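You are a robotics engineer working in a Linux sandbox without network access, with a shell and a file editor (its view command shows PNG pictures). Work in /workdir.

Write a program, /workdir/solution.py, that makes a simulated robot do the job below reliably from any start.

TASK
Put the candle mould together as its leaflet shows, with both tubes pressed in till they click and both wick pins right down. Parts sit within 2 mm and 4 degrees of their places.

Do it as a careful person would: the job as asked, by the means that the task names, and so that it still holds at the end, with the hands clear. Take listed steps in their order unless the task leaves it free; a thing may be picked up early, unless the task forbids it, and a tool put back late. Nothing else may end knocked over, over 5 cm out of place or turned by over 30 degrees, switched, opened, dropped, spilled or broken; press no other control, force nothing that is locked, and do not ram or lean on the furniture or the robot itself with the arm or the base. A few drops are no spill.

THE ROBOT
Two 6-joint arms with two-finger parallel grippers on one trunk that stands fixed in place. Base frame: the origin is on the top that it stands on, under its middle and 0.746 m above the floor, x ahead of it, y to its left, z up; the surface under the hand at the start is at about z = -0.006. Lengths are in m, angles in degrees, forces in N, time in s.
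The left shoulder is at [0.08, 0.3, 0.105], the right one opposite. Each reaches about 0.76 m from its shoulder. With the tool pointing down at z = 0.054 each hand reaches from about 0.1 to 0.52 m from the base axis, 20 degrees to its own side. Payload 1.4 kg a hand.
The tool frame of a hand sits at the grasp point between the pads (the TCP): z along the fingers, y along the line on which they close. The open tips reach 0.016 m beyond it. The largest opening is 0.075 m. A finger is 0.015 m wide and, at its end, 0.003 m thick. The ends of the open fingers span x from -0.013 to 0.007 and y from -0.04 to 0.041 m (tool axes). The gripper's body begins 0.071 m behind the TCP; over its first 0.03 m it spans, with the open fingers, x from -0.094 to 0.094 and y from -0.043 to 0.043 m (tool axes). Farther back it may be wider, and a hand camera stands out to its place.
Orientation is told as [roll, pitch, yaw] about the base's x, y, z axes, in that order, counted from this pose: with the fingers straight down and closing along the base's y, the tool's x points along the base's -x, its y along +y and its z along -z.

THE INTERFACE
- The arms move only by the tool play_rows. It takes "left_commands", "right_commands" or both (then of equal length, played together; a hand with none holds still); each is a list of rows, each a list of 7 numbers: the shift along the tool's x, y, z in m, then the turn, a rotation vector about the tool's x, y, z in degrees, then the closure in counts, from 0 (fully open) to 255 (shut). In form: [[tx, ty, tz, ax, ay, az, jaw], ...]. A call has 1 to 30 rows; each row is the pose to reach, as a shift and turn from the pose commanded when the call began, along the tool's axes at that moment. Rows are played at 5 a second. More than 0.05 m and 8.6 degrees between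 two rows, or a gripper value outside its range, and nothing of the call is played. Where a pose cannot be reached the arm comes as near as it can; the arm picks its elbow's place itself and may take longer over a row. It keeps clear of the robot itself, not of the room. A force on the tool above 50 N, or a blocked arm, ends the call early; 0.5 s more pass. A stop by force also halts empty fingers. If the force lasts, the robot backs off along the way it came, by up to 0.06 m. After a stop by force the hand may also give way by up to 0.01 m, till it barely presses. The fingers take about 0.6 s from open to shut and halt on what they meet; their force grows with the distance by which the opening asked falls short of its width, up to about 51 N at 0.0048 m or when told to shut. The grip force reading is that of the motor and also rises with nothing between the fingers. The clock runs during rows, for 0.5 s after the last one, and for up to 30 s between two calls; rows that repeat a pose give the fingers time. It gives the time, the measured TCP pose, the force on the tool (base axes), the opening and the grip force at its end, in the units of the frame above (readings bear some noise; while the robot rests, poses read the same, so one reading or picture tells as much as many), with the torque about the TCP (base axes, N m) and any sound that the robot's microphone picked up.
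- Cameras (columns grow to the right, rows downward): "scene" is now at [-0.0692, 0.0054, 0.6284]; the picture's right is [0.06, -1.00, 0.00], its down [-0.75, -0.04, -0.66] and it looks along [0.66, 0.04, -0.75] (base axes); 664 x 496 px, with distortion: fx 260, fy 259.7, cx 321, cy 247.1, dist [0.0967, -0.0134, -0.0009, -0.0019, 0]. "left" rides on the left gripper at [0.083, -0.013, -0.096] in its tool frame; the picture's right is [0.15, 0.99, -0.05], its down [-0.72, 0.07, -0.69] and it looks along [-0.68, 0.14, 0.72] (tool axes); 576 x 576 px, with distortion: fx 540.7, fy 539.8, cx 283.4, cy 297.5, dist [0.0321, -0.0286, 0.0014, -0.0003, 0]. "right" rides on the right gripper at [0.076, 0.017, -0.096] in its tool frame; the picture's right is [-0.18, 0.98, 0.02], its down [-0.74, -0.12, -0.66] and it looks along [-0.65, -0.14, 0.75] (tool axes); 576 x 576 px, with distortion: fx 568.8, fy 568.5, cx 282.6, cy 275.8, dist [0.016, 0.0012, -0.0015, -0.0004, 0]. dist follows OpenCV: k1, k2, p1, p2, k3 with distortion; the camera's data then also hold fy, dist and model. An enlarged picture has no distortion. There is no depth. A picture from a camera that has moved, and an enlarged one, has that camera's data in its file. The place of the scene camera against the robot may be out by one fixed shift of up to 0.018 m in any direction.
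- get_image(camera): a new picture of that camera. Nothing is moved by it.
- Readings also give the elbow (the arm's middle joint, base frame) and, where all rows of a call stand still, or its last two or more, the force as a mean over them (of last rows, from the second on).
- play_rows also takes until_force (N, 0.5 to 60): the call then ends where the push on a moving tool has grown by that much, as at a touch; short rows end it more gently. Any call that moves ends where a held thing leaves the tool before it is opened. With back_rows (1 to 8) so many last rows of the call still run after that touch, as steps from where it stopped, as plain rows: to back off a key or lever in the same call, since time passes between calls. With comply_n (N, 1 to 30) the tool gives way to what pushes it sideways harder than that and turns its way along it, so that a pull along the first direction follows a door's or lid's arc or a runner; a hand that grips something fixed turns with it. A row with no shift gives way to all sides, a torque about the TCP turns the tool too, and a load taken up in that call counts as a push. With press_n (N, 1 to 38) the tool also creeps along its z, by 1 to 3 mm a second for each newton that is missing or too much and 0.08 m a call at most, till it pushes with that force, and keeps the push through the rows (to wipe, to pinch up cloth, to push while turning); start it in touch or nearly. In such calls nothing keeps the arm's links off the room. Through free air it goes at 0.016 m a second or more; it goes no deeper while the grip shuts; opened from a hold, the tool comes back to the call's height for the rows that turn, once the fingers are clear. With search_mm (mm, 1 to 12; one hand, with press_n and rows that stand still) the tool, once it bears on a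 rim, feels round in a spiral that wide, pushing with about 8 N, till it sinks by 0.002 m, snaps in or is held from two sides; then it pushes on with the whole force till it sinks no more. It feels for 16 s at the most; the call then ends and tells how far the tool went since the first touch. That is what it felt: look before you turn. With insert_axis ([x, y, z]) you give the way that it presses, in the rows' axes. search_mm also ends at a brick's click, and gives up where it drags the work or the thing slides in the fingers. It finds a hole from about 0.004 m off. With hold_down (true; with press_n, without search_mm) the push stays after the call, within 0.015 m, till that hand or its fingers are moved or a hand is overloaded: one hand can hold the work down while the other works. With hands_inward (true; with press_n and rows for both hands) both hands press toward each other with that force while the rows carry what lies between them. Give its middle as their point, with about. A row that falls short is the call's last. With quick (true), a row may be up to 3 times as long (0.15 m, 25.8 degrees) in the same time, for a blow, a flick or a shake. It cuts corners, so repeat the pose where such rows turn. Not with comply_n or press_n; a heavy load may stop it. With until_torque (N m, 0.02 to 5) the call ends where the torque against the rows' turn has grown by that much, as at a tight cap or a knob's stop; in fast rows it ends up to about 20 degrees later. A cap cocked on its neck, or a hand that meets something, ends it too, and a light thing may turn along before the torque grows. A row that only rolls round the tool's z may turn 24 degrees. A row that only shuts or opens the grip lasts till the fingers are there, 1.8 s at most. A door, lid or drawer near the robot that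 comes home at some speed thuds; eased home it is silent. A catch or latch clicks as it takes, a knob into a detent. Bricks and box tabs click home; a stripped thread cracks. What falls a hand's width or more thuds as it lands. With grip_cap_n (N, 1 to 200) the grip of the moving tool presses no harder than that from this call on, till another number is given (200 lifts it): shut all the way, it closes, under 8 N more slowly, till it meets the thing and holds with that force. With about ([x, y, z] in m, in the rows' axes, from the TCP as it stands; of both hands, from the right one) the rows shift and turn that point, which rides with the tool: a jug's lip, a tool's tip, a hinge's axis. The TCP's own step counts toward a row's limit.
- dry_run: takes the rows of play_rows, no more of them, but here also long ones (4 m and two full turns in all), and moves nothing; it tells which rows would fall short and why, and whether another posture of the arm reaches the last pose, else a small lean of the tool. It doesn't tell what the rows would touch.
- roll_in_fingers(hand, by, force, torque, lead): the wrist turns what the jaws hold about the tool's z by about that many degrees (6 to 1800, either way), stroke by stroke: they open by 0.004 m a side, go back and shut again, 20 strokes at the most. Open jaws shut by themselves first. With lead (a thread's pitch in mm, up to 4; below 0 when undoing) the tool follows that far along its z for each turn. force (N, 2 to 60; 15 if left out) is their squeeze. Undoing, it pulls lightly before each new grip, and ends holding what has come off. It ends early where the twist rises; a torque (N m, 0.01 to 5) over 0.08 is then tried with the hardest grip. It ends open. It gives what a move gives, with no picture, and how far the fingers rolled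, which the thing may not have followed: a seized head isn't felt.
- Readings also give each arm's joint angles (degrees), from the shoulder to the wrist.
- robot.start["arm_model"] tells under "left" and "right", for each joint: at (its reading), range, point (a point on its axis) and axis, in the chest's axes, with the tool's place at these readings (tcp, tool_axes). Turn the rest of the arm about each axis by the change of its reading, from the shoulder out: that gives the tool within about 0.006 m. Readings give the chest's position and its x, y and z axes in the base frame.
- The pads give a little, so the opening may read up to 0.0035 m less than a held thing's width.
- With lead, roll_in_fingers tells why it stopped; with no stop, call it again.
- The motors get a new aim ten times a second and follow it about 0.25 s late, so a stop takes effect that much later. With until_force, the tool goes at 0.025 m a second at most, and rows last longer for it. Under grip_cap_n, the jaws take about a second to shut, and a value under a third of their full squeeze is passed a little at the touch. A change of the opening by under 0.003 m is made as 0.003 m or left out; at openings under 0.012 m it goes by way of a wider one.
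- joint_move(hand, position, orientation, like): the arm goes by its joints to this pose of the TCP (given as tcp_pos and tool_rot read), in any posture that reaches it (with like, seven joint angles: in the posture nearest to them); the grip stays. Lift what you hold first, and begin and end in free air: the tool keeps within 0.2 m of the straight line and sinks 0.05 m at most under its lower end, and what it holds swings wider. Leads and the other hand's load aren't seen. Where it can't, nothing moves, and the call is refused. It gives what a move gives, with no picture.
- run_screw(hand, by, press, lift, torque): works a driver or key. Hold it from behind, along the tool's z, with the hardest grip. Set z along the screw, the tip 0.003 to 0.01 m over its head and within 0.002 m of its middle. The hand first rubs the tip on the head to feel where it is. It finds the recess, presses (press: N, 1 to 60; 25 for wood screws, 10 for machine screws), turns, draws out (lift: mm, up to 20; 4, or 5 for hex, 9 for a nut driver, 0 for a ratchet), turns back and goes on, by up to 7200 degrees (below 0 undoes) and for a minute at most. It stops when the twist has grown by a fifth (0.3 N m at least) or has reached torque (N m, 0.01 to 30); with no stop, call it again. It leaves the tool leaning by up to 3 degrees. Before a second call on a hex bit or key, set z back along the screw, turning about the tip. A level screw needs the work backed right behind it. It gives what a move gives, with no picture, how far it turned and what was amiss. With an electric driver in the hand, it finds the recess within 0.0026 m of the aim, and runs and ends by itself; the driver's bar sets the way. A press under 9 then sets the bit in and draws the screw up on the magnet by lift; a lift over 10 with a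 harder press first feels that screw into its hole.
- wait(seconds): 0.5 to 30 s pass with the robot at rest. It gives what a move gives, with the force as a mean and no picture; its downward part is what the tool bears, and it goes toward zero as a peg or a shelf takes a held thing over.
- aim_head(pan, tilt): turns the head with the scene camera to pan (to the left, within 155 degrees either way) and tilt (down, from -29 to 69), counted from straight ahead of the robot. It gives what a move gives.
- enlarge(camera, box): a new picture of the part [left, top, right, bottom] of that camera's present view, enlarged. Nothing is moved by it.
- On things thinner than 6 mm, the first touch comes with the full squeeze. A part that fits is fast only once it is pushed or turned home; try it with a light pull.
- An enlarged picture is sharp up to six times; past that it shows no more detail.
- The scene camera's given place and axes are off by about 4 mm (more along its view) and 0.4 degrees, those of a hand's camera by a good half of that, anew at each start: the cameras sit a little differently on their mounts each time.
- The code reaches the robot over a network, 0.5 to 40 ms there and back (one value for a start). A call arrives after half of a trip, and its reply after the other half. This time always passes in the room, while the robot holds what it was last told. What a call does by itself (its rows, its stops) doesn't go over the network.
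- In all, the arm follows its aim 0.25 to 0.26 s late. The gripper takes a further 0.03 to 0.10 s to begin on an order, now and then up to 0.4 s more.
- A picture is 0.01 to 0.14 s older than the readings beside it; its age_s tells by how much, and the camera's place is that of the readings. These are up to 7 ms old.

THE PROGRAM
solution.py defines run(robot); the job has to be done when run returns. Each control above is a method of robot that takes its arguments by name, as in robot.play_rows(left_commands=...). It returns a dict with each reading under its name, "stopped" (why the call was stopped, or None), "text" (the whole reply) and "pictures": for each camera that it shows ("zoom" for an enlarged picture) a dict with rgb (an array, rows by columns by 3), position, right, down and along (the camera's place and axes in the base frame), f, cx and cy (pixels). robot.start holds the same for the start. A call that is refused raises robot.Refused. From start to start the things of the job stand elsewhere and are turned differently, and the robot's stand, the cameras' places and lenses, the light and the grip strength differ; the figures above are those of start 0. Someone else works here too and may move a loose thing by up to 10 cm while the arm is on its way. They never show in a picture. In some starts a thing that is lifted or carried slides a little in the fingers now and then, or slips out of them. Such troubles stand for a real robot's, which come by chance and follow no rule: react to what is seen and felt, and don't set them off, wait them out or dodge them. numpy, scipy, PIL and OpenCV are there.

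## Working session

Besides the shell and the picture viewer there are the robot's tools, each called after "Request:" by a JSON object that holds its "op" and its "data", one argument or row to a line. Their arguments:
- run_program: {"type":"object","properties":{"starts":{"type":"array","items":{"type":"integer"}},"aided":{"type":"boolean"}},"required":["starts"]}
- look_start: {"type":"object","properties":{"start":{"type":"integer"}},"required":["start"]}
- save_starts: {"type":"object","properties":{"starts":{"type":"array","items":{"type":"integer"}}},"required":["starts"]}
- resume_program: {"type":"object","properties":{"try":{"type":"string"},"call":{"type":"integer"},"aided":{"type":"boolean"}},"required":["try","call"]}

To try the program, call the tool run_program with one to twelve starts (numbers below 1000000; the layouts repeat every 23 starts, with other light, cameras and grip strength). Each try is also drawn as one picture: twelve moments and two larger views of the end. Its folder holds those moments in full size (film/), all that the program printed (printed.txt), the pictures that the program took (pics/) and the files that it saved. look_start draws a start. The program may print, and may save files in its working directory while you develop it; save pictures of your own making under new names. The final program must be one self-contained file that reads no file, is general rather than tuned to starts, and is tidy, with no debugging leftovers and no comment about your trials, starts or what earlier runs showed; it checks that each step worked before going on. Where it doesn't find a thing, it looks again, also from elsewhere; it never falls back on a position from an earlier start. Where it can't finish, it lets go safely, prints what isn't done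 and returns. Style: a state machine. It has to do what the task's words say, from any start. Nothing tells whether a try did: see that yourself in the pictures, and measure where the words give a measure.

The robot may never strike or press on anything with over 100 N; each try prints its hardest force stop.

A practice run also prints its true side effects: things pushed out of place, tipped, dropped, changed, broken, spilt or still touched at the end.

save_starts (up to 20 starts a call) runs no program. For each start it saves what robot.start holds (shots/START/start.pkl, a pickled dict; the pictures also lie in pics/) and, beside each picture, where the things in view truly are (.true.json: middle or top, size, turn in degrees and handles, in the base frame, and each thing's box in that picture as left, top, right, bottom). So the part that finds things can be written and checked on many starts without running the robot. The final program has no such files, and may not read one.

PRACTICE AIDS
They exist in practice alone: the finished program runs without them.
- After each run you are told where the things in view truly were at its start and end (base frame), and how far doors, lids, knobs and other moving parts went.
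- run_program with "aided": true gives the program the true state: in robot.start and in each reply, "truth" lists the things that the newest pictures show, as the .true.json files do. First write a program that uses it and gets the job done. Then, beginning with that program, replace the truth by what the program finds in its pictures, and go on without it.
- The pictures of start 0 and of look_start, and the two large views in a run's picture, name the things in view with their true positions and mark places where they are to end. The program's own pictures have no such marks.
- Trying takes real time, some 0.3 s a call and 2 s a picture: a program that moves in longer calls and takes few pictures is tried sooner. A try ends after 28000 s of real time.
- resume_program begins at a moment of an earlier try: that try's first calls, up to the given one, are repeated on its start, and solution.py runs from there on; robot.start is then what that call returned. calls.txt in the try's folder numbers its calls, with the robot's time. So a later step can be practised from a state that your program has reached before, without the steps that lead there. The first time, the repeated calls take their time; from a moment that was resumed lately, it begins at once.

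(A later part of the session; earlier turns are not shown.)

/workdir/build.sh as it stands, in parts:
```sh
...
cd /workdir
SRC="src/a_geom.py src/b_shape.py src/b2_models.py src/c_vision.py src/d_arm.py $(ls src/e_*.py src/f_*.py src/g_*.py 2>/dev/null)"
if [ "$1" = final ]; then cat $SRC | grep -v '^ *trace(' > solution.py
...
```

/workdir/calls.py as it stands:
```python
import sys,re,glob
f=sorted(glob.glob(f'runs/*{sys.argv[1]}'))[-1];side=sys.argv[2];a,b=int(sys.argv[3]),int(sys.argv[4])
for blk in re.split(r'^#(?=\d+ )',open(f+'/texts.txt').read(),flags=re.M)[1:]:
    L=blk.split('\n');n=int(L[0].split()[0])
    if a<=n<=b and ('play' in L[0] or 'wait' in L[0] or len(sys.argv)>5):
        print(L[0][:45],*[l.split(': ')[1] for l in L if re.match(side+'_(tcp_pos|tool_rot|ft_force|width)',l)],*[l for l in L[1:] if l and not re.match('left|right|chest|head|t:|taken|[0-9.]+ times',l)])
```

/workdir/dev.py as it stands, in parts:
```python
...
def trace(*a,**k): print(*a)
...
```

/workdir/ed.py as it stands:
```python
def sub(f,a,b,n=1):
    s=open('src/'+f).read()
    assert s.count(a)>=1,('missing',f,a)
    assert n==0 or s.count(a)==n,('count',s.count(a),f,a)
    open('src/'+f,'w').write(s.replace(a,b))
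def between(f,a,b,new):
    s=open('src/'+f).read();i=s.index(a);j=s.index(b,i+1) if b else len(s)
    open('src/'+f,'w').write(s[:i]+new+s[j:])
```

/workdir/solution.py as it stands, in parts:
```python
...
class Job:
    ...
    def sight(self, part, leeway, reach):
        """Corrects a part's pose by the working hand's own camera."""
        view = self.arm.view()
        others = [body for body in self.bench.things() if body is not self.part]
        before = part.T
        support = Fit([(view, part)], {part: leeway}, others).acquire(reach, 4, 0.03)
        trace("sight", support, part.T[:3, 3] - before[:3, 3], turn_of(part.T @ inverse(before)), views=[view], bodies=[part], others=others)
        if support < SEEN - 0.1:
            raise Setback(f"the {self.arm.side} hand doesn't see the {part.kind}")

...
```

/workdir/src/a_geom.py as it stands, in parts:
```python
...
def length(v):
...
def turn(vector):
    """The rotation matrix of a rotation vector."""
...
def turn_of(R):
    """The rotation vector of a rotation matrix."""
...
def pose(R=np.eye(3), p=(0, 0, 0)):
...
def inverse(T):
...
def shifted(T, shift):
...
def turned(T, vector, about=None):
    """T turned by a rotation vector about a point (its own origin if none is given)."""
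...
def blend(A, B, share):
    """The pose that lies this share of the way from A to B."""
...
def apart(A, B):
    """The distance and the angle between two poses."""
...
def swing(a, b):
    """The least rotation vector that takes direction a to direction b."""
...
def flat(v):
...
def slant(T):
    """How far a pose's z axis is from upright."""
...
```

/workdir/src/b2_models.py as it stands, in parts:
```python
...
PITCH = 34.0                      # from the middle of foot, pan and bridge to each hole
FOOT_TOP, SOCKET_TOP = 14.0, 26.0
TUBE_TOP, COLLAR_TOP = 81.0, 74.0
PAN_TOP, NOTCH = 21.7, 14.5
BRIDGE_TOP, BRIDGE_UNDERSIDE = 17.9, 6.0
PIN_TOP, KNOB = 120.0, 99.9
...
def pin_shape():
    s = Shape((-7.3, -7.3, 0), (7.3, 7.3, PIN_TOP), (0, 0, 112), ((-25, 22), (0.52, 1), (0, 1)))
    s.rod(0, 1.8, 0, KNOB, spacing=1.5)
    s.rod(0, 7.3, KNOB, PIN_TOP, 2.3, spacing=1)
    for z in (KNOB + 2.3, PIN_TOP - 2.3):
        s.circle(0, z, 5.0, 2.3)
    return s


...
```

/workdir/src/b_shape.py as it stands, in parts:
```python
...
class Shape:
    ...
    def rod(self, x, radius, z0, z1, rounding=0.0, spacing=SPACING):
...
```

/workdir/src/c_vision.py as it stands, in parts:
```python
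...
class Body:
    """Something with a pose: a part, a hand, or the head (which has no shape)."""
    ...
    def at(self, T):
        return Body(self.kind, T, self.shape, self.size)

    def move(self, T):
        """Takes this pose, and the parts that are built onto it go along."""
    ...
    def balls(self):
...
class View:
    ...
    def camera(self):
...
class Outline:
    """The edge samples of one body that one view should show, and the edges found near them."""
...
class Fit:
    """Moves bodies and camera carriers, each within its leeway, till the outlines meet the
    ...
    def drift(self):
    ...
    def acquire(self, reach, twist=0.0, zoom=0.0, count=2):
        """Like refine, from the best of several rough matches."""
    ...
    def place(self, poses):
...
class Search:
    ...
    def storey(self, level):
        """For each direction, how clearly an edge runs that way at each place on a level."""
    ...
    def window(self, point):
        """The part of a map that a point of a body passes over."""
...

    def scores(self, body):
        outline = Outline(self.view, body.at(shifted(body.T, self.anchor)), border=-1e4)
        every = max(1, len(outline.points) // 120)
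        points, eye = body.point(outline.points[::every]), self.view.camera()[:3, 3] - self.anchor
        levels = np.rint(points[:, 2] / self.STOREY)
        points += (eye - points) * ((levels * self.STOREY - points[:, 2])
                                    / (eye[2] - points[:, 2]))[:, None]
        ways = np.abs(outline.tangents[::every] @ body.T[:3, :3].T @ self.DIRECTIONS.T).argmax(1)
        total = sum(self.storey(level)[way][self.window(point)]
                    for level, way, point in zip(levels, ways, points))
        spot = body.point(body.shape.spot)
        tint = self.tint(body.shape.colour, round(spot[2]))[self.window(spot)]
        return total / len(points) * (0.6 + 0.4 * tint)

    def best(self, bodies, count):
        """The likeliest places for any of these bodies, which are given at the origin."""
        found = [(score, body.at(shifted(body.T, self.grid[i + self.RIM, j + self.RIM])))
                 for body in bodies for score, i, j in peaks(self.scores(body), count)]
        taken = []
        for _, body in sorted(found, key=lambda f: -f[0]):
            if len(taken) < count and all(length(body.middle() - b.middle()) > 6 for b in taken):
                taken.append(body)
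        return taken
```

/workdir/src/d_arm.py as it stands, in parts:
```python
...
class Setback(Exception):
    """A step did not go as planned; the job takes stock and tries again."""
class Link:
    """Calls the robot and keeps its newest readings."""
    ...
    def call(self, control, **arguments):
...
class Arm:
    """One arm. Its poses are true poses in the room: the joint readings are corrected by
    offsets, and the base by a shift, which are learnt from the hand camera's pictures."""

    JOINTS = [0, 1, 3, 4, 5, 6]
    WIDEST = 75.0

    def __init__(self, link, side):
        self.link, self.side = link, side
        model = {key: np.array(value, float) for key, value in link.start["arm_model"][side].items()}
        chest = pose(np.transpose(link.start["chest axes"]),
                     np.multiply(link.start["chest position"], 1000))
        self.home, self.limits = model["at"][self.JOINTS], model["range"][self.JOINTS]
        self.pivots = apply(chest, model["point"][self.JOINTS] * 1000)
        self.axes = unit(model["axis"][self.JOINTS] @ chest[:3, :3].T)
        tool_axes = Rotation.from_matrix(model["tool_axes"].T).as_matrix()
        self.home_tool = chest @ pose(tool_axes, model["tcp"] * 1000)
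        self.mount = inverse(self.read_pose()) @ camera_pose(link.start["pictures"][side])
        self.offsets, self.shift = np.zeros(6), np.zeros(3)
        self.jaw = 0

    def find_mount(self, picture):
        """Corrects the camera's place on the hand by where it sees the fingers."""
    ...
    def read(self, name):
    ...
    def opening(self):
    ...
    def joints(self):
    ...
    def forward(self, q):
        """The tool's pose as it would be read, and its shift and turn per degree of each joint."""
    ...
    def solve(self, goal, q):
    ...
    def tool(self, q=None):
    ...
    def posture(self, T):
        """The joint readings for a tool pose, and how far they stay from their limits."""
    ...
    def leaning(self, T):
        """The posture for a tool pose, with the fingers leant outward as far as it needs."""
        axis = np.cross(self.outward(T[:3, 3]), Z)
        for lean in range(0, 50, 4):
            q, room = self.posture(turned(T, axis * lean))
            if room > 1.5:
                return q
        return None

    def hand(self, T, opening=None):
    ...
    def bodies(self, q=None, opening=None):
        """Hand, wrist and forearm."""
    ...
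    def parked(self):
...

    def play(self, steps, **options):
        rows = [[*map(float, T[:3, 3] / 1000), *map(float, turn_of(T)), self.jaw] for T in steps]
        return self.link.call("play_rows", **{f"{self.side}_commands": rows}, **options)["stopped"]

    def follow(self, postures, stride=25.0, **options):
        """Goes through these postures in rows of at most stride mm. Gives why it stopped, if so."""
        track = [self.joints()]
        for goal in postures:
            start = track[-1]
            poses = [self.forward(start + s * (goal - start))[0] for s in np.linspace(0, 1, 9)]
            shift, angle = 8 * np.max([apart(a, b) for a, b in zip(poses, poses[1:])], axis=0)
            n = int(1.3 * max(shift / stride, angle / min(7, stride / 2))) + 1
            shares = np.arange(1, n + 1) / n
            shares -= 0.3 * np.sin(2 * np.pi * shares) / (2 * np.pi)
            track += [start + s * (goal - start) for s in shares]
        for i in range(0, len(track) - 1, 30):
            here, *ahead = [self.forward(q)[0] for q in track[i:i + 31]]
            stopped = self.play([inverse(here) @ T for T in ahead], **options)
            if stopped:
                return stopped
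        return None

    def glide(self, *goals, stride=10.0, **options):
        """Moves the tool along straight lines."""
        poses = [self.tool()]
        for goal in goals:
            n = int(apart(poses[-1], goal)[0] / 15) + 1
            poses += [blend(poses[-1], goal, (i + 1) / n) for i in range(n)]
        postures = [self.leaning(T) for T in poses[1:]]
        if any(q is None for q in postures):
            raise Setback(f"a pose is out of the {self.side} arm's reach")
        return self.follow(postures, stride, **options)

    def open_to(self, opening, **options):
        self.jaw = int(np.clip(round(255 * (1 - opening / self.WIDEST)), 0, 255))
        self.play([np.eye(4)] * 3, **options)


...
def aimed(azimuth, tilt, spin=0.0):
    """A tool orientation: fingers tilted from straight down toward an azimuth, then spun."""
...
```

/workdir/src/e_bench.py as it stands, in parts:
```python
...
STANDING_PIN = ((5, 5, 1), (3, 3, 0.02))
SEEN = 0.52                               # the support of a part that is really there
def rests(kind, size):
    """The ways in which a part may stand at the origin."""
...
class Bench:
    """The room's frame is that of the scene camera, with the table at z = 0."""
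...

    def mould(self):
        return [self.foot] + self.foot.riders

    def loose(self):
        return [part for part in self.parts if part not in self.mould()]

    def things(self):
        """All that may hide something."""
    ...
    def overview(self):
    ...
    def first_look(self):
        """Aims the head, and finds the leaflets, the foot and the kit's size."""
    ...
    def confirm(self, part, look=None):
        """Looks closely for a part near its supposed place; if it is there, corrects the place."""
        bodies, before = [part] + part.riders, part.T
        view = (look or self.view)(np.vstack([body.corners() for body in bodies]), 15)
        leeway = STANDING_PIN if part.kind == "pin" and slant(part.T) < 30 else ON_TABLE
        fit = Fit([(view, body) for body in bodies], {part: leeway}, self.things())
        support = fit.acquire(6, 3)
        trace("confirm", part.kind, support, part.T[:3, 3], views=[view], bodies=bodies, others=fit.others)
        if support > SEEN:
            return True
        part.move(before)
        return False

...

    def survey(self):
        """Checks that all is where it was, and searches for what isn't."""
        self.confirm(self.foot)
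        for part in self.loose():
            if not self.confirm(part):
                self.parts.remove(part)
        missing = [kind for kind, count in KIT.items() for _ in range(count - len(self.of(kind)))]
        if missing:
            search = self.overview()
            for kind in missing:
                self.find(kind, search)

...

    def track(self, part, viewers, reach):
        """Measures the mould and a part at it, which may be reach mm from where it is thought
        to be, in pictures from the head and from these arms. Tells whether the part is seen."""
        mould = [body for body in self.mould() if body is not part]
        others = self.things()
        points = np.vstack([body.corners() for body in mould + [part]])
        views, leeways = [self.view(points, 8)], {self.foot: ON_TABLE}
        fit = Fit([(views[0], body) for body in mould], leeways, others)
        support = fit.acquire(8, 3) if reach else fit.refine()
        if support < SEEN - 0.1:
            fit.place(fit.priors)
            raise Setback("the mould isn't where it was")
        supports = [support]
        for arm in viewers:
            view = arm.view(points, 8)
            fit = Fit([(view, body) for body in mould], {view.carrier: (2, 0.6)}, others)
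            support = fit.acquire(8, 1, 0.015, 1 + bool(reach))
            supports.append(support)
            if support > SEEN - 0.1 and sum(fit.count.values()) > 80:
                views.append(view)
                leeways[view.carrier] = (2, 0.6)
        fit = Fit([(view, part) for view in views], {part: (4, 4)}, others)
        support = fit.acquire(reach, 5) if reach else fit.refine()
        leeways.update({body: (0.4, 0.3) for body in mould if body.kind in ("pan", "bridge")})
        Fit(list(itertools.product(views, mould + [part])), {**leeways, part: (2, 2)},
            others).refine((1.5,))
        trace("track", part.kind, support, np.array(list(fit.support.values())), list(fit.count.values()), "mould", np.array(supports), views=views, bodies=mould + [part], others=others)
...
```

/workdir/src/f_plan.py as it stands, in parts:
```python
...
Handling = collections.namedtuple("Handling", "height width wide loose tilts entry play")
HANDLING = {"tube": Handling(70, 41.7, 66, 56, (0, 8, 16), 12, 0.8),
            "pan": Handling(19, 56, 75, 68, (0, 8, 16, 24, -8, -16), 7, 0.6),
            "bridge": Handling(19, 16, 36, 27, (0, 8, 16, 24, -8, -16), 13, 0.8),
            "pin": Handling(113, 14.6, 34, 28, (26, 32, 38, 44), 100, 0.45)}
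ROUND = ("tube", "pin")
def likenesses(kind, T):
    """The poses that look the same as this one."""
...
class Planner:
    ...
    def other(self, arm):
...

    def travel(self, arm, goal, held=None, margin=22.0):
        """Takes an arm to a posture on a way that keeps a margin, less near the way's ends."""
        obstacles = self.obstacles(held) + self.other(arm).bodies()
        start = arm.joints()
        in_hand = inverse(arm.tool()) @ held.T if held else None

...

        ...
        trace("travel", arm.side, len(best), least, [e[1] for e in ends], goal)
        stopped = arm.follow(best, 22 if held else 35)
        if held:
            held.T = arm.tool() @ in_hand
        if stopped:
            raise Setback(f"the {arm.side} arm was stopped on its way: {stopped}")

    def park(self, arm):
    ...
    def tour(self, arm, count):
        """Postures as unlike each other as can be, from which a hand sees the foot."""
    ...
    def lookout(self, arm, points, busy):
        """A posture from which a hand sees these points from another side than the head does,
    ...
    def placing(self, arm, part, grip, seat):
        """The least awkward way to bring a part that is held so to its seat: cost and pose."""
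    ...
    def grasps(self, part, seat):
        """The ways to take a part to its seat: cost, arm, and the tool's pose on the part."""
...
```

View /workdir/runs/013_start0/inside.png

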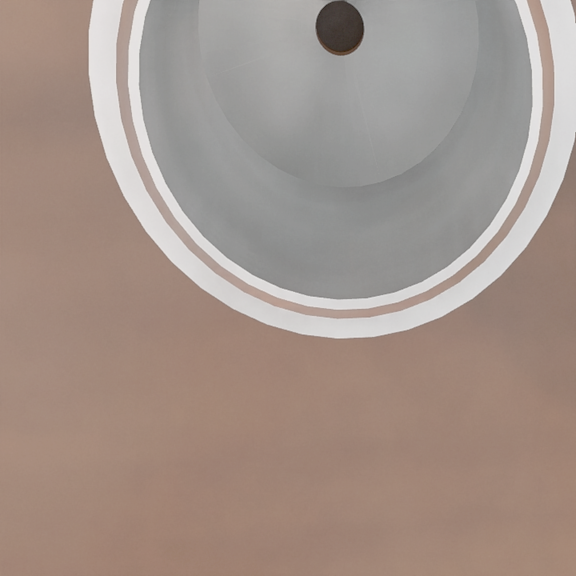

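```bash
cd /workdir
python3 - <<'EOF'
from ed import *
sub('b2_models.py','''    s.rod(0, 1.8, 0, KNOB, spacing=1.5)
''','''    s.rod(0, 1.8, 4.5, KNOB, spacing=1.5)
    for z in range(4):
        s.rod(0, 0.4 * z + 0.4, z, z + 1)
''')
sub('c_vision.py','''        return Body(self.kind, T, self.shape, self.size)
''','''        """A copy in another pose."""
        twin = copy.copy(self)
        twin.riders = [copy.copy(rider) for rider in self.riders]
        twin.move(T)
        return twin

    def whole(self):
        return [self] + self.riders
''')
between('c_vision.py','    def scores(self','    def best(','''    def scores(self, body):
        whole = body.at(shifted(body.T, self.anchor)).whole()
        outlines = [Outline(self.view, part, whole, -1e4) for part in whole]
        samples = np.vstack([np.hstack([o.body.point(o.points) - self.anchor,
                                        o.tangents @ o.body.T[:3, :3].T]) for o in outlines])
        points, tangents = np.hsplit(samples[::max(1, len(samples) // 120)], 2)
        eye = self.view.camera()[:3, 3] - self.anchor
        levels = np.rint(points[:, 2:] / self.STOREY)
        points += (eye - points) * (levels * self.STOREY - points[:, 2:]) / (eye - points)[:, 2:]
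        ways = np.abs(tangents @ self.DIRECTIONS.T).argmax(1)
        total = sum(self.storey(level)[way][self.window(point)]
                    for level, way, point in zip(levels.ravel(), ways, points))
        spots = body.point(np.multiply(body.shape.spot, [(1, 1, 1), (-1, -1, 1)]))
        tint = np.any([self.tint(body.shape.colour, round(spot[2]))[self.window(spot)]
                       for spot in spots], axis=0)
        return total / len(points) * (0.6 + 0.4 * tint)

''')
sub('d_arm.py','''    WIDEST = 75.0
''','''    STIFFNESS = np.array([80, 80, 80, 10, 10, 10])          # N m per radian
    WIDEST = 75.0
''')
sub('d_arm.py','''    def open_to(self''','''    def nudge(self, point, shift):
        """Shifts a point that rides with the tool a little, by the three stiff joints alone."""
        q = self.joints()
        J = self.forward(q + self.offsets)[1][:, :3]
        J = J[:3] + np.radians(np.cross(J[3:].T, point - self.tool(q)[:3, 3])).T
        return self.follow([q + np.append(np.linalg.solve(J, shift), np.zeros(3))], 4)

    def press_down(self, force, seconds):
        down = (-self.tool()[2, :3]).tolist()
        return self.play([np.eye(4)] * round(5 * seconds), press_n=force, insert_axis=down)

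    def ease_off(self):
        """Takes back the strain that pushing has left in the soft joints."""
        for _ in range(3):
            force, q = self.read("ft_force"), self.joints()
            if length(force) < 4:
                return
            J = self.forward(q)[1]
            torques = np.degrees(J[:3]).T @ force / 1000 + J[3:].T @ self.read("torque")
            self.follow([q + 0.9 * np.degrees(torques / self.STIFFNESS)], 10)

    def open_to(self''')
between('d_arm.py','    def glide(','    def nudge(','''    def glide(self, *goals, stride=10.0):
        """Moves the tool along straight lines."""
        poses = [self.tool()]
        for goal in goals:
            shift, angle = apart(poses[-1], goal)
            n = int(1.4 * max(shift, 3 * angle) / stride) + 1
            poses += [blend(poses[-1], goal, (i + 1) / n) for i in range(n)]
        postures = [self.leaning(T) for T in poses[1:]]
        if any(q is None for q in postures):
            raise Setback(f"a pose is out of the {self.side} arm's reach")
        self.follow(postures, stride)

''')
between('d_arm.py','    def play(','        track = [','''    def play(self, steps, **options):
        rows = [[*map(float, T[:3, 3] / 1000), *map(float, turn_of(T)), self.jaw] for T in steps]
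        reply = self.link.call("play_rows", **{f"{self.side}_commands": rows}, **options)
        if reply["stopped"]:
            raise Setback(f"the {self.side} arm was stopped: {reply['stopped']}")

    def follow(self, postures, stride):
        """Goes through these postures in rows of at most stride mm."""
''')
sub('d_arm.py','''            stopped = self.play([inverse(here) @ T for T in ahead], **options)
            if stopped:
                return stopped
        return None
''','''            self.play([inverse(here) @ T for T in ahead])
''')
sub('d_arm.py','return self.follow([q + np.append','self.follow([q + np.append')
sub('d_arm.py','return self.play([np.eye(4)] * round','self.play([np.eye(4)] * round')
sub('d_arm.py','''        for lean in range(0, 50, 4):
            q, room = self.posture(turned(T, axis * lean))
            if room > 1.5:
                return q
''','''        lean = 0.0
        while lean < 50:
            q, room = self.posture(turned(T, axis * lean))
            if room > 1:
                return q
            lean += min(1.5 - room, 8)
''')
sub('e_bench.py','''    def mould(self):
        return [self.foot] + self.foot.riders

''','')
sub('e_bench.py','self.mould()','self.foot.whole()',0)
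sub('e_bench.py','[part] + part.riders, part.T','part.whole(), part.T')
sub('e_bench.py','''{part: leeway}, self.things())''','''{part: leeway}, others)''')
sub('e_bench.py','''        leeway = STANDING_PIN if part.kind == "pin" and''','''        replaced = self.foot.whole() if part.kind == "foot" else bodies
        others = bodies + [body for body in self.things() if body not in replaced]
        leeway = STANDING_PIN if part.kind == "pin" and''')
sub('e_bench.py','''    def survey(self):
        """Checks that all is where it was, and searches for what isn't."""
        self.confirm(self.foot)
''','''    def find_mould(self):
        foot = self.foot
        if not self.confirm(foot):
            turns = [foot.at(rest.T) for rest in rests("foot", foot.size)]
            found = next(filter(self.confirm, self.overview().best(turns, 4)), None)
            if not found:
                raise Setback("the mould isn't in sight")
            foot.move(found.T)

    def survey(self):
        """Checks that all is where it was, and searches for what isn't."""
        self.find_mould()
''')
sub('e_bench.py','def track(self, part, viewers, reach):','def track(self, part, viewers, reach, twist):')
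sub('e_bench.py','''which may be reach mm from where it is thought
        to be, in pictures''','''which may be off by reach mm and twist degrees,
        in pictures''')
sub('e_bench.py','''{part: (4, 4)}, others)
        support = fit.acquire(reach, 5)''','''{part: (4, twist)}, others)
        support = fit.acquire(reach, twist)''')
sub('e_bench.py','part: (2, 2)}','part: (2, twist / 2)}')
sub('f_plan.py','''        stopped = arm.follow(best, 22 if held else 35)
        if held:
            held.T = arm.tool() @ in_hand
        if stopped:
            raise Setback(f"the {arm.side} arm was stopped on its way: {stopped}")
''','''        arm.follow(best, 22 if held else 35)
''')
sub('f_plan.py','def travel(self, arm, goal, held=None, margin=22.0):','def travel(self, arm, goal, margin=22.0):')
sub('f_plan.py','''        obstacles = self.obstacles(held) + self.other(arm).bodies()
        start = arm.joints()
''','''        start, held = arm.joints(), arm.held
        obstacles = self.obstacles(held) + self.other(arm).bodies()
''')
sub('d_arm.py','''        reply = self.link.call("play_rows", **{f"{self.side}_commands": rows}, **options)
''','''        before = self.tool()
        reply = self.link.call("play_rows", **{f"{self.side}_commands": rows}, **options)
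        if self.held:
            self.held.T = self.tool() @ inverse(before) @ self.held.T
''')
sub('d_arm.py','        self.jaw = 0\n','        self.jaw, self.held = 0, None\n')
sub('d_arm.py','''    def open_to(self, opening, **options):
''','''    def open_to(self, opening):
        self.held = None
''')
sub('d_arm.py','self.play([np.eye(4)] * 3, **options)','self.play([np.eye(4)] * 3)')
sub('f_plan.py','12, 0.8)','12, 1.0)');sub('f_plan.py','7, 0.6)','7, 0.8)');sub('f_plan.py','13, 0.8)','13, 0.9)');sub('f_plan.py','100, 0.45)','100, 0.8)')
EOF
cat > src/g_job.py <<'EOF'


# --------------------------------------------------------------------------
# The job
# --------------------------------------------------------------------------

PAN_LEVEL = FOOT_TOP + COLLAR_TOP
BRIDGE_LEVEL = PAN_LEVEL + NOTCH - BRIDGE_UNDERSIDE
PIN_LEVEL = BRIDGE_LEVEL + BRIDGE_TOP - KNOB

# The leaflet's order: each kind of part, with its seats in the foot's axes.
LEAFLET = {"tube": [(-PITCH, 0, FOOT_TOP), (PITCH, 0, FOOT_TOP)],
           "pan": [(0, 0, PAN_LEVEL)],
           "bridge": [(0, 0, BRIDGE_LEVEL)],
           "pin": [(-PITCH, 0, PIN_LEVEL), (PITCH, 0, PIN_LEVEL)]}

# Of a part against its seat. point: where it meets the seat; off: that point's level offset;
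# aside: the largest such offset along the part; rise: its height over home; angle: its turn
Misfit = collections.namedtuple("Misfit", "point off aside rise angle")


class Job:
    """A state machine. Each state is a method that gives the next state."""

    PATIENCE = 14           # setbacks in a row, with no part added

    def __init__(self, robot):
        self.link = Link(robot)
        self.arms = [Arm(self.link, side) for side in ("left", "right")]
        self.bench = Bench(self.link, self.arms)
        self.planner = Planner(self.bench)
        self.built = {}
        self.arm = self.part = self.place = self.grip = None
        self.viewers = []
        self.setbacks = 0

    def run(self):
        state = self.prepare
        while state:
            trace("==", state.__name__)
            try:
                state = state()
            except Setback as setback:
                print(f"Setback in {state.__name__}: {setback}")
                trace("SETBACK", setback)
                self.setbacks += 1
                state = self.recover if self.setbacks <= self.PATIENCE else None

    # The part against its seat

    def seat(self, place):
        foot = self.bench.foot
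        return pose(foot.T[:3, :3], foot.point(place))

    def goal(self, rise=0.0):
        """The pose in or over its seat that is most like the part's present one. A pin makes
        for the hole in the bridge until it is in, and then for the middle of its tube."""
        seat, part = self.seat(self.place), self.part
        if part.kind == "pin":
            bridge = self.built[LEAFLET["bridge"][0]]
            holes = bridge.point([(-PITCH, 0, BRIDGE_TOP), (PITCH, 0, BRIDGE_TOP)])
            hole = min(holes, key=lambda p: length(p - seat[:3, 3]))
            seat[2, 3] = hole[2] - KNOB * part.size
            if part.T[2, 3] > hole[2] - 12:
                seat[:2, 3] = hole[:2]
        seat = shifted(seat, Z * rise)
        if part.kind in ROUND:
            return pose(turn(swing(part.T[:3, 2], Z)) @ part.T[:3, :3], seat[:3, 3])
        return min(likenesses(part.kind, seat), key=lambda T: apart(T, part.T)[1])

    def misfit(self):
        goal, part = self.goal(), self.part
        rise = part.T[2, 3] - goal[2, 3]
        if part.kind in ROUND:
            meeting = [(0, 0, max(HANDLING[part.kind].entry - rise / part.size, 0))]
        else:
            meeting = [(-PITCH, 0, 0), (PITCH, 0, 0)]
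        off = flat(part.point(meeting) - part.at(goal).point(meeting))
        trace("   misfit", part.kind, off.mean(0)[:2], "aside", max(map(length, off)), "rise", rise, turn_of(part.T @ inverse(goal)), self.arm.read("ft_force"))
        return Misfit(part.point(meeting).mean(0), off.mean(0), max(map(length, off)), rise,
                      apart(goal, part.T)[1])

    def measure(self, reach=0):
        """The part's misfit, from new pictures."""
        if self.arm.held:
            self.check_grip()
        sunk_pin = self.part.kind == "pin" and self.part.T[2, 3] < 50
        for wide, twist in ((reach, 0.3 if sunk_pin else 4), (16, 12)):
            before = self.part.T
            if self.bench.track(self.part, self.viewers, wide, twist):
                return self.misfit()
            self.part.T = before
        raise Setback(f"the {self.part.kind} isn't seen at the mould")

    def sight(self, part, leeway, reach, twist=4):
        """Corrects a part's pose by the working hand's own camera."""
        view = self.arm.view()
        others = [body for body in self.bench.things() if body is not self.part]
        fit = Fit([(view, part)], {part: leeway}, others)
        support = fit.acquire(reach, twist, 0.03)
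        trace("sight", support, fit.drift(), views=[view], bodies=[part], others=others)
        if support < SEEN:
            fit.place(fit.priors)
            raise Setback(f"the {self.arm.side} hand doesn't see the {part.kind}")

    def check_grip(self):
        width = HANDLING[self.part.kind].width * self.part.size
        if not 0.75 * width < self.arm.opening() < width + 3:
            self.arm.held = None
            raise Setback(f"the {self.part.kind} isn't between the fingers")

    def steer(self, T, stride=5.0):
        """Moves the held part to a pose."""
        self.arm.glide(T @ inverse(self.part.T) @ self.arm.tool(), stride=stride)

    def post_watcher(self, part, postures):
        """Brings the free hand's camera to where it sees a part at the mould from the side."""
        watcher = self.planner.other(self.arm)
        busy = [body for q in postures for body in self.arm.bodies(q)]
        post = self.planner.lookout(watcher, part.balls()[0], busy)
        self.viewers = [self.arm]
        if post is not None:
            self.planner.travel(watcher, post)
            self.viewers.append(watcher)

    # States

    def prepare(self):
        for arm in self.arms:
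            arm.find_mount(self.link.start["pictures"][arm.side])
            raised = pose(aimed(0, 30), flat(arm.pivots[0]) + (240, 0, 240))
            arm.follow([arm.posture(raised)[0], arm.parked()], 40)
        self.bench.first_look()
        self.bench.survey()
        return self.calibrate

    def calibrate(self):
        bench, sightings = self.bench, []
        for arm in self.arms:
            for q in self.planner.tour(arm, 4):
                self.planner.travel(arm, q, margin=45)
                view = arm.view()
                fit = Fit([(view, part) for part in bench.parts], {view.carrier: (10, 3)},
                          bench.things())
                support = fit.acquire(55, 7, 0.07, 3)
                trace("tour", support, sum(fit.count.values()), fit.drift(), views=[view], bodies=bench.parts, others=fit.others)
                if support > SEEN:
                    sightings.append((arm, arm.joints(), view))
            self.planner.travel(arm, arm.parked(), margin=45)
        bench.calibrate(sightings)
        return self.choose

    def survey(self):
        for arm in sorted(self.arms, key=lambda arm: arm is self.arm):
            self.planner.park(arm)
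        self.bench.survey()
        return self.choose

    def choose(self):
        for kind, places in LEAFLET.items():
            empty = [place for place in places if place not in self.built]
            if empty:
                break
        else:
            return None
        parts = [part for part in self.bench.loose() if part.kind == kind]
        options = [(cost, arm, grip, part, place) for part in parts for place in empty
                   for cost, arm, grip in self.planner.grasps(part, self.seat(place))]
        if not options:
            raise Setback(f"no {kind} can be taken")
        cost, self.arm, self.grip, self.part, self.place = min(options, key=lambda o: o[0])
        trace("chosen", kind, self.arm.side, cost, 180 - slant(self.grip), self.place, len(options))
        return self.approach

    def approach(self):
        arm, part, how = self.arm, self.part, HANDLING[self.part.kind]
        rise = (part.shape.high[2] - how.height) * part.size + 40
        self.planner.travel(arm, arm.leaning(shifted(part.T @ self.grip, Z * rise)))
        return self.grasp

    def grasp(self):
        arm, how = self.arm, HANDLING[self.part.kind]
        seen = self.part.at(self.part.T)
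        leeway = (4, 1 if seen.kind == "pin" else (0.5, 0.5, 3))
        self.sight(seen, leeway, 10)
        arm.open_to(how.wide)
        T = seen.T @ self.grip
        arm.glide(shifted(T, Z * (arm.tool()[2, 3] - T[2, 3] - 15)), T, stride=8)
        for _ in range(5):
            self.sight(seen, leeway, 5)
            off = (seen.T @ self.grip - arm.tool())[:3, 3]
            trace("   off", off @ arm.tool()[:3, :3], turn_of(inverse(arm.tool()) @ seen.T @ self.grip))
            if (np.abs(off @ arm.tool()[:3, :3]) < (2.2, 1.3, 1.8)).all():
                break
            if length(off) > 10:
                raise Setback(f"the {arm.side} hand doesn't get to the {seen.kind}")
            arm.nudge(arm.tool()[:3, 3], off)
        arm.open_to(0)
        self.part.T, arm.held, self.link.clicks = seen.T, self.part, 0
        trace("   gripped", arm.opening(), how.width * seen.size, arm.read("gripper_force"))
        self.check_grip()
        return self.lift

    def lift(self):
        part = self.part
        self.steer(shifted(part.T, part.T[:3, 2] * (52 if part.kind == "pin" else 25)), 8)
        self.check_grip()
        self.sight(part, (4, 5), 10, 8)
        return self.carry

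    def carry(self):
        arm, part, how = self.arm, self.part, HANDLING[self.part.kind]
        grip = inverse(part.T) @ arm.tool()
        cost, goal = self.planner.placing(arm, part, grip, self.seat(self.place))
        if cost == np.inf:
            raise Setback(f"the {part.kind} can't be brought to its seat as it is held")
        over = shifted(goal, Z * (how.entry * part.size + 14))
        postures = [arm.leaning(T @ grip) for T in (over, goal, shifted(goal, Z * 60))]
        self.post_watcher(part.at(shifted(over, -Z * 10)), postures)
        self.planner.travel(arm, postures[0])
        return self.align

    def align(self):
        how = HANDLING[self.part.kind]
        hover = how.entry * self.part.size + 3.5
        misfit = self.measure(12)
        for attempt in range(16):
            high = misfit.rise - hover
            if misfit.angle > 1.2 or high > 8:
                self.steer(self.goal(hover + 1))
            elif misfit.aside > how.play * (1 + attempt / 20) or abs(high) > 2.5:
                self.arm.nudge(misfit.point, -misfit.off - Z * high * (abs(high) > 1.5))
            else:
                return self.enter
            misfit = self.measure()
        raise Setback(f"the {self.part.kind} doesn't come over its seat")

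    def enter(self):
        """Lowers the part, without force, till it is past the mouth of its seat."""
        mouth = HANDLING[self.part.kind].entry * self.part.size
        depth = mouth - 8 if self.part.kind in ROUND else 0.5
        misfit = self.misfit()
        for _ in range(2):
            self.arm.nudge(misfit.point, Z * (depth - misfit.rise) - 0.5 * misfit.off)
            misfit = self.measure(4)
            if misfit.rise < mouth - 3.5:
                return self.press if self.part.kind in ROUND else self.centre
        raise Setback(f"the {self.part.kind} doesn't enter its seat")

    def press(self):
        """Pushes a tube till it clicks, or a pin till its knob is down, no harder than needed."""
        arm, tube = self.arm, self.part.kind == "tube"
        force, misfit = 24 if tube else 15, self.misfit()
        while force <= 38:
            before = misfit.rise
            arm.press_down(force, 2.4 if before < 15 else 1.4)
            misfit = self.measure(6)
            if misfit.rise < 0.7 and (self.link.clicks or not tube):
                arm.ease_off()
                return self.release if tube else self.centre
            if before - misfit.rise < 3:
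                force += 7
            if misfit.rise > 6 and (misfit.aside > 0.8 or misfit.angle > 1.2):
                self.steer(self.goal(misfit.rise))
        raise Setback(f"the {self.part.kind} doesn't go home")

    def centre(self):
        """Sets the part down in the middle of the play that its seat leaves it."""
        for attempt in range(8):
            misfit = self.measure()
            if misfit.aside < 0.5 + 0.06 * attempt and misfit.rise < 1.2:
                break
            if misfit.aside > length(misfit.off) + 0.4:
                self.steer(self.goal())
            else:
                self.arm.nudge(misfit.point, -misfit.off - Z * np.clip(misfit.rise - 0.7, 0, 1.5))
        return self.release

    def release(self):
        arm, part, how = self.arm, self.part, HANDLING[self.part.kind]
        arm.open_to(how.loose)
        rise = (part.shape.high[2] - how.height) * part.size + 38
        arm.glide(shifted(arm.tool(), Z * rise), stride=8)
        arm.open_to(arm.WIDEST)
        return self.inspect

    def inspect(self):
        misfit = self.measure(5)
        trace("RESULT", self.part.kind, misfit.aside, misfit.rise, misfit.angle)
        if misfit.aside > 1.5 or misfit.rise > 1.2 or misfit.angle > 3:
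            raise Setback(f"the {self.part.kind} doesn't sit right")
        self.built[self.place] = self.part
        self.bench.foot.riders.append(self.part)
        self.setbacks = 0
        return self.survey

    def recover(self):
        """Frees the working hand. If it still holds its part, it tries the seat again."""
        arm = self.arm
        if not arm or np.abs(arm.joints() - arm.parked()).max() < 8:
            self.setbacks += 6
            return self.survey
        arm.ease_off()
        if arm.held:
            self.check_grip()
            arm.glide(shifted(arm.tool(), Z * 30), stride=8)
            self.sight(self.part, (4, 5), 10, 8)
            self.bench.find_mould()
            self.setbacks += 3
            return self.carry
        arm.open_to(max(arm.opening(), HANDLING[self.part.kind].loose))
        arm.glide(shifted(arm.tool(), Z * np.clip(170 - arm.tool()[2, 3], 10, 45)), stride=8)
        arm.open_to(arm.WIDEST)
        return self.survey


def run(robot):
    Job(robot).run()
EOF
./build.sh; cat > summ.py <<'EOF'
import sys,glob,re
for d in sorted(glob.glob(f'runs/{sys.argv[1]}*'),key=lambda d:int(d.split('start')[1])):
    L=open(d+'/trace.txt').read().split('\n')[:-1];o=[];n=0
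    for l in L:
        w=l.split()
        if w[2]=='chosen':o.append('\n   %s %s c%s t%d'%(w[3],w[4][0],w[5],float(w[6])));n=0
        elif w[2]=='track':n+=1
        elif w[2]=='RESULT':o.append('=> %s n%d'%('/'.join(w[4:7]),n))
        elif w[2]=='SETBACK':o.append('[#%s %s]'%(w[0],' '.join(w[3:])[:70]))
        elif w[2]=='!!' and 'heard: None' not in l:o.append('<%s>'%l.split('heard: ')[1])
        elif w[2]=='FINAL':o.append('\n   '+' '.join(w[2:]))
    s=' '.join(o)
    if len(sys.argv)<3 and '[#' not in s:s=re.sub(r'\n +',' | ',s).replace('<snap> ','').replace('=> ','')
    print(d[5:],L[-1].split()[:2],s)
EOF
```

```text
(no output)
```

Request:
{"op": "run_program", "data": {
  "starts": [0,1,2,3]
}}

```text
start 0: the program ran to its end; ended at 449 s after 392 calls; force stops 0; side effects: wick pin is still touched; picture: runs/014_start0/film.png
truly, at the start (base frame, m): candle mould foot middle [0.3, 0.073, 0.007], turned -85.0 degrees; copper pouring pan middle [0.413, 0.263, 0.005], turned -92.0 degrees; wooden wick bridge middle [0.364, -0.043, 0.003], turned 6.0 degrees; wick pin middle [0.387, 0.099, 0.056], turned -62.0 degrees; wick pin middle [0.409, 0.062, 0.056], turned -62.0 degrees; tin mould tube middle [0.295, 0.278, 0.032], turned -72.0 degrees; tin mould tube middle [0.196, 0.169, 0.032], turned -89.0 degrees; small wheel middle [0.397, -0.266, 0.034], turned -83.0 degrees; blue steel anchor middle [0.488, -0.253, 0.031], turned -83.0 degrees; peg board middle [0.378, -0.217, 0.01], turned -83.0 degrees; minute wheel middle [0.385, -0.166, 0.034], turned -83.0 degrees; great wheel middle [0.287, -0.228, 0.034], turned -83.0 degrees; clock back plate middle [0.384, -0.431, 0.058], turned -83.0 degrees; escape wheel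 middle [0.477, -0.157, 0.034], turned -83.0 degrees; candle mould leaflet middle [0.575, 0.206, 0.117], turned -79.0 degrees; wick pin block middle [0.399, 0.081, 0.013], turned 28.0 degrees
truly, at the end (base frame, m): candle mould foot middle [0.3, 0.073, 0.007], turned -85.0 degrees; copper pouring pan middle [0.365, 0.093, 0.021], turned -81.0 degrees; wooden wick bridge middle [0.355, 0.021, 0.603], turned -124.0 degrees; wick pin middle [0.392, 0.102, 0.056], turned -79.0 degrees; wick pin middle [0.327, 0.081, 0.594], turned -128.0 degrees; tin mould tube middle [0.303, 0.041, 0.046], turned -110.0 degrees; tin mould tube middle [0.297, 0.105, 0.046], turned -22.0 degrees; minute wheel middle [0.385, -0.166, 0.034], turned -83.0 degrees; great wheel middle [0.287, -0.228, 0.034], turned -83.0 degrees; escape wheel middle [0.477, -0.157, 0.034], turned -83.0 degrees; wick pin block middle [0.399, 0.083, 0.013], turned 26.0 degrees; peg board middle [0.378, -0.217, 0.01], turned -83.0 degrees; small wheel middle [0.397, -0.266, 0.034], turned -83.0 degrees; blue steel anchor middle [0.488, -0.253, 0.031], turned -83.0 degrees; candle mould leaflet middle [0.575, 0.206, 0.117], turned -79.0 degrees
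Setback in grasp: the left hand doesn't see the bridge
Setback in enter: the pin doesn't enter its seat
Setback in recover: the left hand doesn't see the pin
Setback in recover: the left hand doesn't see the pin
Setback in recover: the left hand doesn't see the pin
Setback in recover: the left hand doesn't see the pin
Setback in recover: the left hand doesn't see the pin
Setback in recover: the left hand doesn't see the pin
Setback in recover: the left hand doesn't see the pin
Setback in recover: the left hand doesn't see the pin
Setback in recover: the left hand doesn't see the pin
Setback in recover: the left hand doesn't see the pin
Setback in recover: the left hand doesn't see the pin
Setback in recover: the left hand doesn't see the pin
Setback in recover: the left hand doesn't see the pin
Setback in recover: the left hand doesn't see the pin

start 1: the program ran to its end; ended at 833 s after 530 calls; force stops 0; side effects: none; picture: runs/014_start1/film.png
truly, at the start (base frame, m): candle mould foot middle [0.269, 0.12, 0.01], turned -115.0 degrees; copper pouring pan middle [0.418, 0.293, 0.008], turned -85.0 degrees; wooden wick bridge middle [0.295, -0.034, 0.006], turned -6.0 degrees; wick pin middle [0.403, 0.124, 0.066], turned -49.0 degrees; wick pin middle [0.438, 0.084, 0.066], turned -49.0 degrees; tin mould tube middle [0.329, 0.242, 0.039], turned -89.0 degrees; tin mould tube middle [0.331, 0.348, 0.039], turned -78.0 degrees; small wheel middle [0.399, -0.24, 0.035], turned -83.0 degrees; blue steel anchor middle [0.489, -0.227, 0.033], turned -83.0 degrees; clock back plate middle [0.4, -0.396, 0.051], turned -83.0 degrees; peg board middle [0.38, -0.192, 0.012], turned -83.0 degrees; great wheel middle [0.29, -0.203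, 0.035], turned -83.0 degrees; minute wheel middle [0.386, -0.141, 0.035], turned -83.0 degrees; escape wheel middle [0.477, -0.132, 0.035], turned -83.0 degrees; wick pin block middle [0.421, 0.106, 0.017], turned 41.0 degrees; clockwork leaflet middle [0.666, -0.364, 0.132], turned -83.0 degrees
truly, at the end (base frame, m): candle mould foot middle [0.269, 0.12, 0.01], turned -115.0 degrees; copper pouring pan middle [0.268, 0.12, 0.101], turned -114.0 degrees; wooden wick bridge middle [0.268, 0.12, 0.109], turned -114.0 degrees; wick pin middle [0.403, 0.124, 0.066], turned -49.0 degrees; wick pin middle [0.438, 0.084, 0.066], turned -49.0 degrees; tin mould tube middle [0.254, 0.087, 0.054], turned -98.0 degrees; tin mould tube middle [0.284, 0.153, 0.054], turned -41.0 degrees; wick pin block middle [0.421, 0.106, 0.017], turned 41.0 degrees; candle mould leaflet middle [0.623, 0.108, 0.132], turned -83.0 degrees; escape wheel middle [0.477, -0.132, 0.035], turned -83.0 degrees; minute wheel middle [0.386, -0.141, 0.035], turned -83.0 degrees; peg board middle [0.38, -0.192, 0.012], turned -83.0 degrees; great wheel middle [0.29, -0.203, 0.035], turned -83.0 degrees
Setback in grasp: the left hand doesn't see the tube
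Setback in grasp: the right hand doesn't get to the pin
Setback in grasp: the right hand doesn't get to the pin
Setback in grasp: the right hand doesn't get to the pin
Setback in grasp: the right hand doesn't get to the pin
Setback in grasp: the right hand doesn't get to the pin
Setback in grasp: the right hand doesn't get to the pin
Setback in grasp: the right hand doesn't get to the pin
Setback in grasp: the right hand doesn't get to the pin
Setback in grasp: the right hand doesn't get to the pin
Setback in grasp: the right hand doesn't get to the pin
Setback in grasp: the right hand doesn't get to the pin
Setback in grasp: the right hand doesn't get to the pin
Setback in grasp: the right hand doesn't get to the pin
Setback in grasp: the right hand doesn't get to the pin
Setback in grasp: the right hand doesn't get to the pin

start 2: the program ran to its end; ended at 176 s after 131 calls; force stops 0; side effects: mould tube is still touched; picture: runs/014_start2/film.png
truly, at the start (base frame, m): candle mould foot middle [0.233, 0.084, 0.01], turned -103.0 degrees; copper pouring pan middle [0.431, 0.231, 0.008], turned -101.0 degrees; wooden wick bridge middle [0.298, -0.082, 0.006], turned -31.0 degrees; wick pin middle [0.377, 0.113, 0.065], turned -104.0 degrees; wick pin middle [0.367, 0.065, 0.065], turned -104.0 degrees; tin mould tube middle [0.246, 0.249, 0.039], turned -94.0 degrees; tin mould tube middle [0.294, 0.328, 0.039], turned -125.0 degrees; blue steel anchor middle [0.388, -0.289, 0.034], turned -95.0 degrees; escape wheel middle [0.396, -0.194, 0.036], turned -95.0 degrees; small wheel middle [0.298, -0.283, 0.036], turned -95.0 degrees; minute wheel middle [0.306, -0.184, 0.036], turned -95.0 degrees; peg board middle [0.289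, -0.233, 0.012], turned -95.0 degrees; clockwork leaflet middle [0.535, -0.459, 0.133], turned -95.0 degrees; clock back plate middle [0.281, -0.437, 0.056], turned -93.0 degrees; wick pin block middle [0.373, 0.088, 0.017], turned -14.0 degrees; great wheel middle [0.2, -0.225, 0.036], turned -95.0 degrees
truly, at the end (base frame, m): candle mould foot middle [0.276, 0.013, 0.013], turned -108.0 degrees; copper pouring pan middle [0.431, 0.231, 0.008], turned -101.0 degrees; wooden wick bridge middle [0.298, -0.093, 0.006], turned -22.0 degrees; wick pin middle [0.377, 0.114, 0.065], turned -104.0 degrees; wick pin middle [0.367, 0.065, 0.065], turned -104.0 degrees; tin mould tube middle [0.246, 0.249, 0.039], turned -94.0 degrees; tin mould tube middle [0.263, -0.02, 0.055], turned -168.0 degrees; wick pin block middle [0.373, 0.088, 0.017], turned -14.0 degrees; peg board middle [0.289, -0.233, 0.012], turned -95.0 degrees; escape wheel middle [0.396, -0.194, 0.036], turned -95.0 degrees; blue steel anchor middle [0.388, -0.289, 0.034], turned -95.0 degrees; candle mould leaflet middle [0.58, 0.049, 0.133], turned -94.0 degrees; clock back plate middle [0.281, -0.437, 0.056], turned -93.0 degrees
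Setback in press: the tube isn't seen at the mould
Setback in recover: the left hand doesn't see the tube
Setback in recover: the left hand doesn't see the tube
Setback in recover: the left hand doesn't see the tube
Setback in recover: the left hand doesn't see the tube
Setback in recover: the left hand doesn't see the tube
Setback in recover: the left hand doesn't see the tube
Setback in recover: the left hand doesn't see the tube
Setback in recover: the left hand doesn't see the tube
Setback in recover: the left hand doesn't see the tube
Setback in recover: the left hand doesn't see the tube
Setback in recover: the left hand doesn't see the tube
Setback in recover: the left hand doesn't see the tube
Setback in recover: the left hand doesn't see the tube
Setback in recover: the left hand doesn't see the tube

start 3: the program ran to its end; ended at 674 s after 519 calls; force stops 0; side effects: mould bridge is still touched; wick pin is still touched; picture: runs/014_start3/film.png
truly, at the start (base frame, m): candle mould foot middle [0.307, 0.062, 0.007], turned -86.0 degrees; copper pouring pan middle [0.438, 0.125, 0.006], turned -137.0 degrees; wooden wick bridge middle [0.251, -0.107, 0.004], turned -4.0 degrees; wick pin middle [0.439, -0.003, 0.058], turned -78.0 degrees; wick pin middle [0.445, -0.049, 0.058], turned -85.0 degrees; tin mould tube middle [0.198, 0.212, 0.034], turned -58.0 degrees; tin mould tube middle [0.314, 0.266, 0.034], turned -126.0 degrees; small wheel middle [0.368, -0.282, 0.03], turned -90.0 degrees; blue steel anchor middle [0.448, -0.28, 0.031], turned -90.0 degrees; peg board middle [0.356, -0.238, 0.009], turned -90.0 degrees; minute wheel middle [0.368, -0.194, 0.03], turned -90.0 degrees; escape wheel middle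 [0.449, -0.195, 0.03], turned -90.0 degrees; great wheel middle [0.276, -0.238, 0.03], turned -90.0 degrees; clock back plate middle [0.315, -0.45, 0.05], turned -85.0 degrees; clockwork leaflet middle [0.59, -0.477, 0.121], turned -93.0 degrees; wick pin block middle [0.443, -0.027, 0.014], turned 5.0 degrees
truly, at the end (base frame, m): candle mould foot middle [0.307, 0.062, 0.007], turned -87.0 degrees; copper pouring pan middle [0.307, 0.063, 0.09], turned 93.0 degrees; wooden wick bridge middle [0.312, 0.053, 0.357], turned -89.0 degrees; wick pin middle [0.442, -0.013, 0.058], turned -75.0 degrees; wick pin middle [0.321, 0.014, 0.346], turned -113.0 degrees; tin mould tube middle [0.309, 0.03, 0.047], turned -82.0 degrees; tin mould tube middle [0.305, 0.095, 0.047], turned -137.0 degrees; great wheel middle [0.276, -0.238, 0.03], turned -90.0 degrees; minute wheel middle [0.368, -0.194, 0.03], turned -90.0 degrees; peg board middle [0.356, -0.238, 0.009], turned -90.0 degrees; small wheel middle [0.368, -0.282, 0.03], turned -90.0 degrees; wick pin block middle [0.448, -0.033, 0.014], turned 8.0 degrees; blue steel anchor middle [0.448, -0.28, 0.031], turned -90.0 degrees; candle mould leaflet middle [0.621, 0.072, 0.121], turned -92.0 degrees
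Setback in carry: the left arm has no clear way
Setback in grasp: the left hand doesn't get to the pin
Setback in grasp: the left hand doesn't get to the pin
Setback in grasp: the left hand doesn't get to the pin
Setback in grasp: the left hand doesn't get to the pin
Setback in grasp: the left hand doesn't get to the pin
Setback in press: the pin doesn't go home
Setback in recover: the left hand doesn't see the pin
Setback in recover: the left hand doesn't see the pin
Setback in recover: the mould isn't in sight
Setback in recover: the mould isn't in sight
Setback in recover: the mould isn't in sight
Setback in recover: the mould isn't in sight
Setback in recover: the mould isn't in sight
Setback in recover: the mould isn't in sight
Setback in recover: the mould isn't in sight
```

```bash
cd /workdir; python3 summ.py 014
```

```text
014_start0 ['392', '555'] 
   tube l c1.50 t0 <snap> => 0.09/-0.23/0.24 n7 
   tube l c2.23 t0 <snap> => 0.21/0.05/0.14 n7 
   pan l c3.71 t0 => 0.31/0.00/0.35 n11 
   bridge l c4.69 t8 [#220 the left hand doesn't see the bridge] 
   bridge l c4.64 t8 => 0.90/-6.57/1.12 n9 
   pin l c5.57 t26 [#363 the pin doesn't enter its seat] [#366 the left hand doesn't see the pin] [#368 the left hand doesn't see the pin] [#370 the left hand doesn't see the pin] [#372 the left hand doesn't see the pin] [#374 the left hand doesn't see the pin] [#376 the left hand doesn't see the pin] [#378 the left hand doesn't see the pin] [#380 the left hand doesn't see the pin] [#382 the left hand doesn't see the pin] [#384 the left hand doesn't see the pin] [#386 the left hand doesn't see the pin] [#388 the left hand doesn't see the pin] [#390 the left hand doesn't see the pin] [#392 the left hand doesn't see the pin]
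014_start1 ['530', '803'] 
   tube l c1.51 t0 <snap> => 0.12/0.04/0.12 n7 
   tube l c1.77 t0 [#96 the left hand doesn't see the tube] 
   tube l c1.74 t0 <snap> => 0.11/0.13/0.06 n5 
   pan l c3.96 t0 => 0.75/0.13/0.37 n14 
   bridge l c4.05 t0 => 0.78/0.50/1.35 n14 
   pin r c4.90 t32 [#318 the right hand doesn't get to the pin] 
   pin r c4.90 t32 [#333 the right hand doesn't get to the pin] 
   pin r c4.90 t32 [#349 the right hand doesn't get to the pin] 
   pin r c4.93 t32 [#364 the right hand doesn't get to the pin] 
   pin r c4.93 t32 [#379 the right hand doesn't get to the pin] 
   pin r c4.94 t32 [#394 the right hand doesn't get to the pin] 
   pin r c4.94 t32 [#409 the right hand doesn't get to the pin] 
   pin r c4.95 t32 [#424 the right hand doesn't get to the pin] 
   pin r c4.95 t32 [#439 the right hand doesn't get to the pin] 
   pin r c4.95 t32 [#454 the right hand doesn't get to the pin] 
   pin r c4.96 t32 [#469 the right hand doesn't get to the pin] 
   pin r c4.96 t32 [#484 the right hand doesn't get to the pin] 
   pin r c4.96 t32 [#500 the right hand doesn't get to the pin] 
   pin r c4.96 t32 [#515 the right hand doesn't get to the pin] 
   pin r c4.96 t32 [#530 the right hand doesn't get to the pin]
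014_start2 ['131', '216'] 
   tube l c1.49 t0 <snap> [#80 the tube isn't seen at the mould] [#84 the left hand doesn't see the tube] [#88 the left hand doesn't see the tube] [#92 the left hand doesn't see the tube] [#96 the left hand doesn't see the tube] [#100 the left hand doesn't see the tube] [#104 the left hand doesn't see the tube] [#108 the left hand doesn't see the tube] [#112 the left hand doesn't see the tube] [#115 the left hand doesn't see the tube] [#118 the left hand doesn't see the tube] [#121 the left hand doesn't see the tube] [#125 the left hand doesn't see the tube] [#128 the left hand doesn't see the tube] [#131 the left hand doesn't see the tube]
014_start3 ['519', '933'] 
   tube l c1.42 t0 <snap> => 0.25/0.64/0.12 n10 
   tube l c1.61 t0 <snap> => 0.17/0.61/0.09 n6 
   pan l c3.11 t0 => 0.63/0.61/0.41 n14 
   bridge l c4.40 t0 [#247 the left arm has no clear way] => 1.38/1.12/1.11 n13 
   pin l c5.08 t26 [#316 the left hand doesn't get to the pin] 
   pin l c5.08 t26 [#330 the left hand doesn't get to the pin] 
   pin l c5.08 t26 [#344 the left hand doesn't get to the pin] 
   pin l c5.07 t26 [#357 the left hand doesn't get to the pin] 
   pin l c5.07 t26 [#373 the left hand doesn't get to the pin] 
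   pin l c5.07 t26 [#457 the pin doesn't go home] [#461 the left hand doesn't see the pin] [#463 the left hand doesn't see the pin] [#471 the mould isn't in sight] [#479 the mould isn't in sight] [#487 the mould isn't in sight] [#495 the mould isn't in sight] [#503 the mould isn't in sight] [#511 the mould isn't in sight] [#519 the mould isn't in sight]
```

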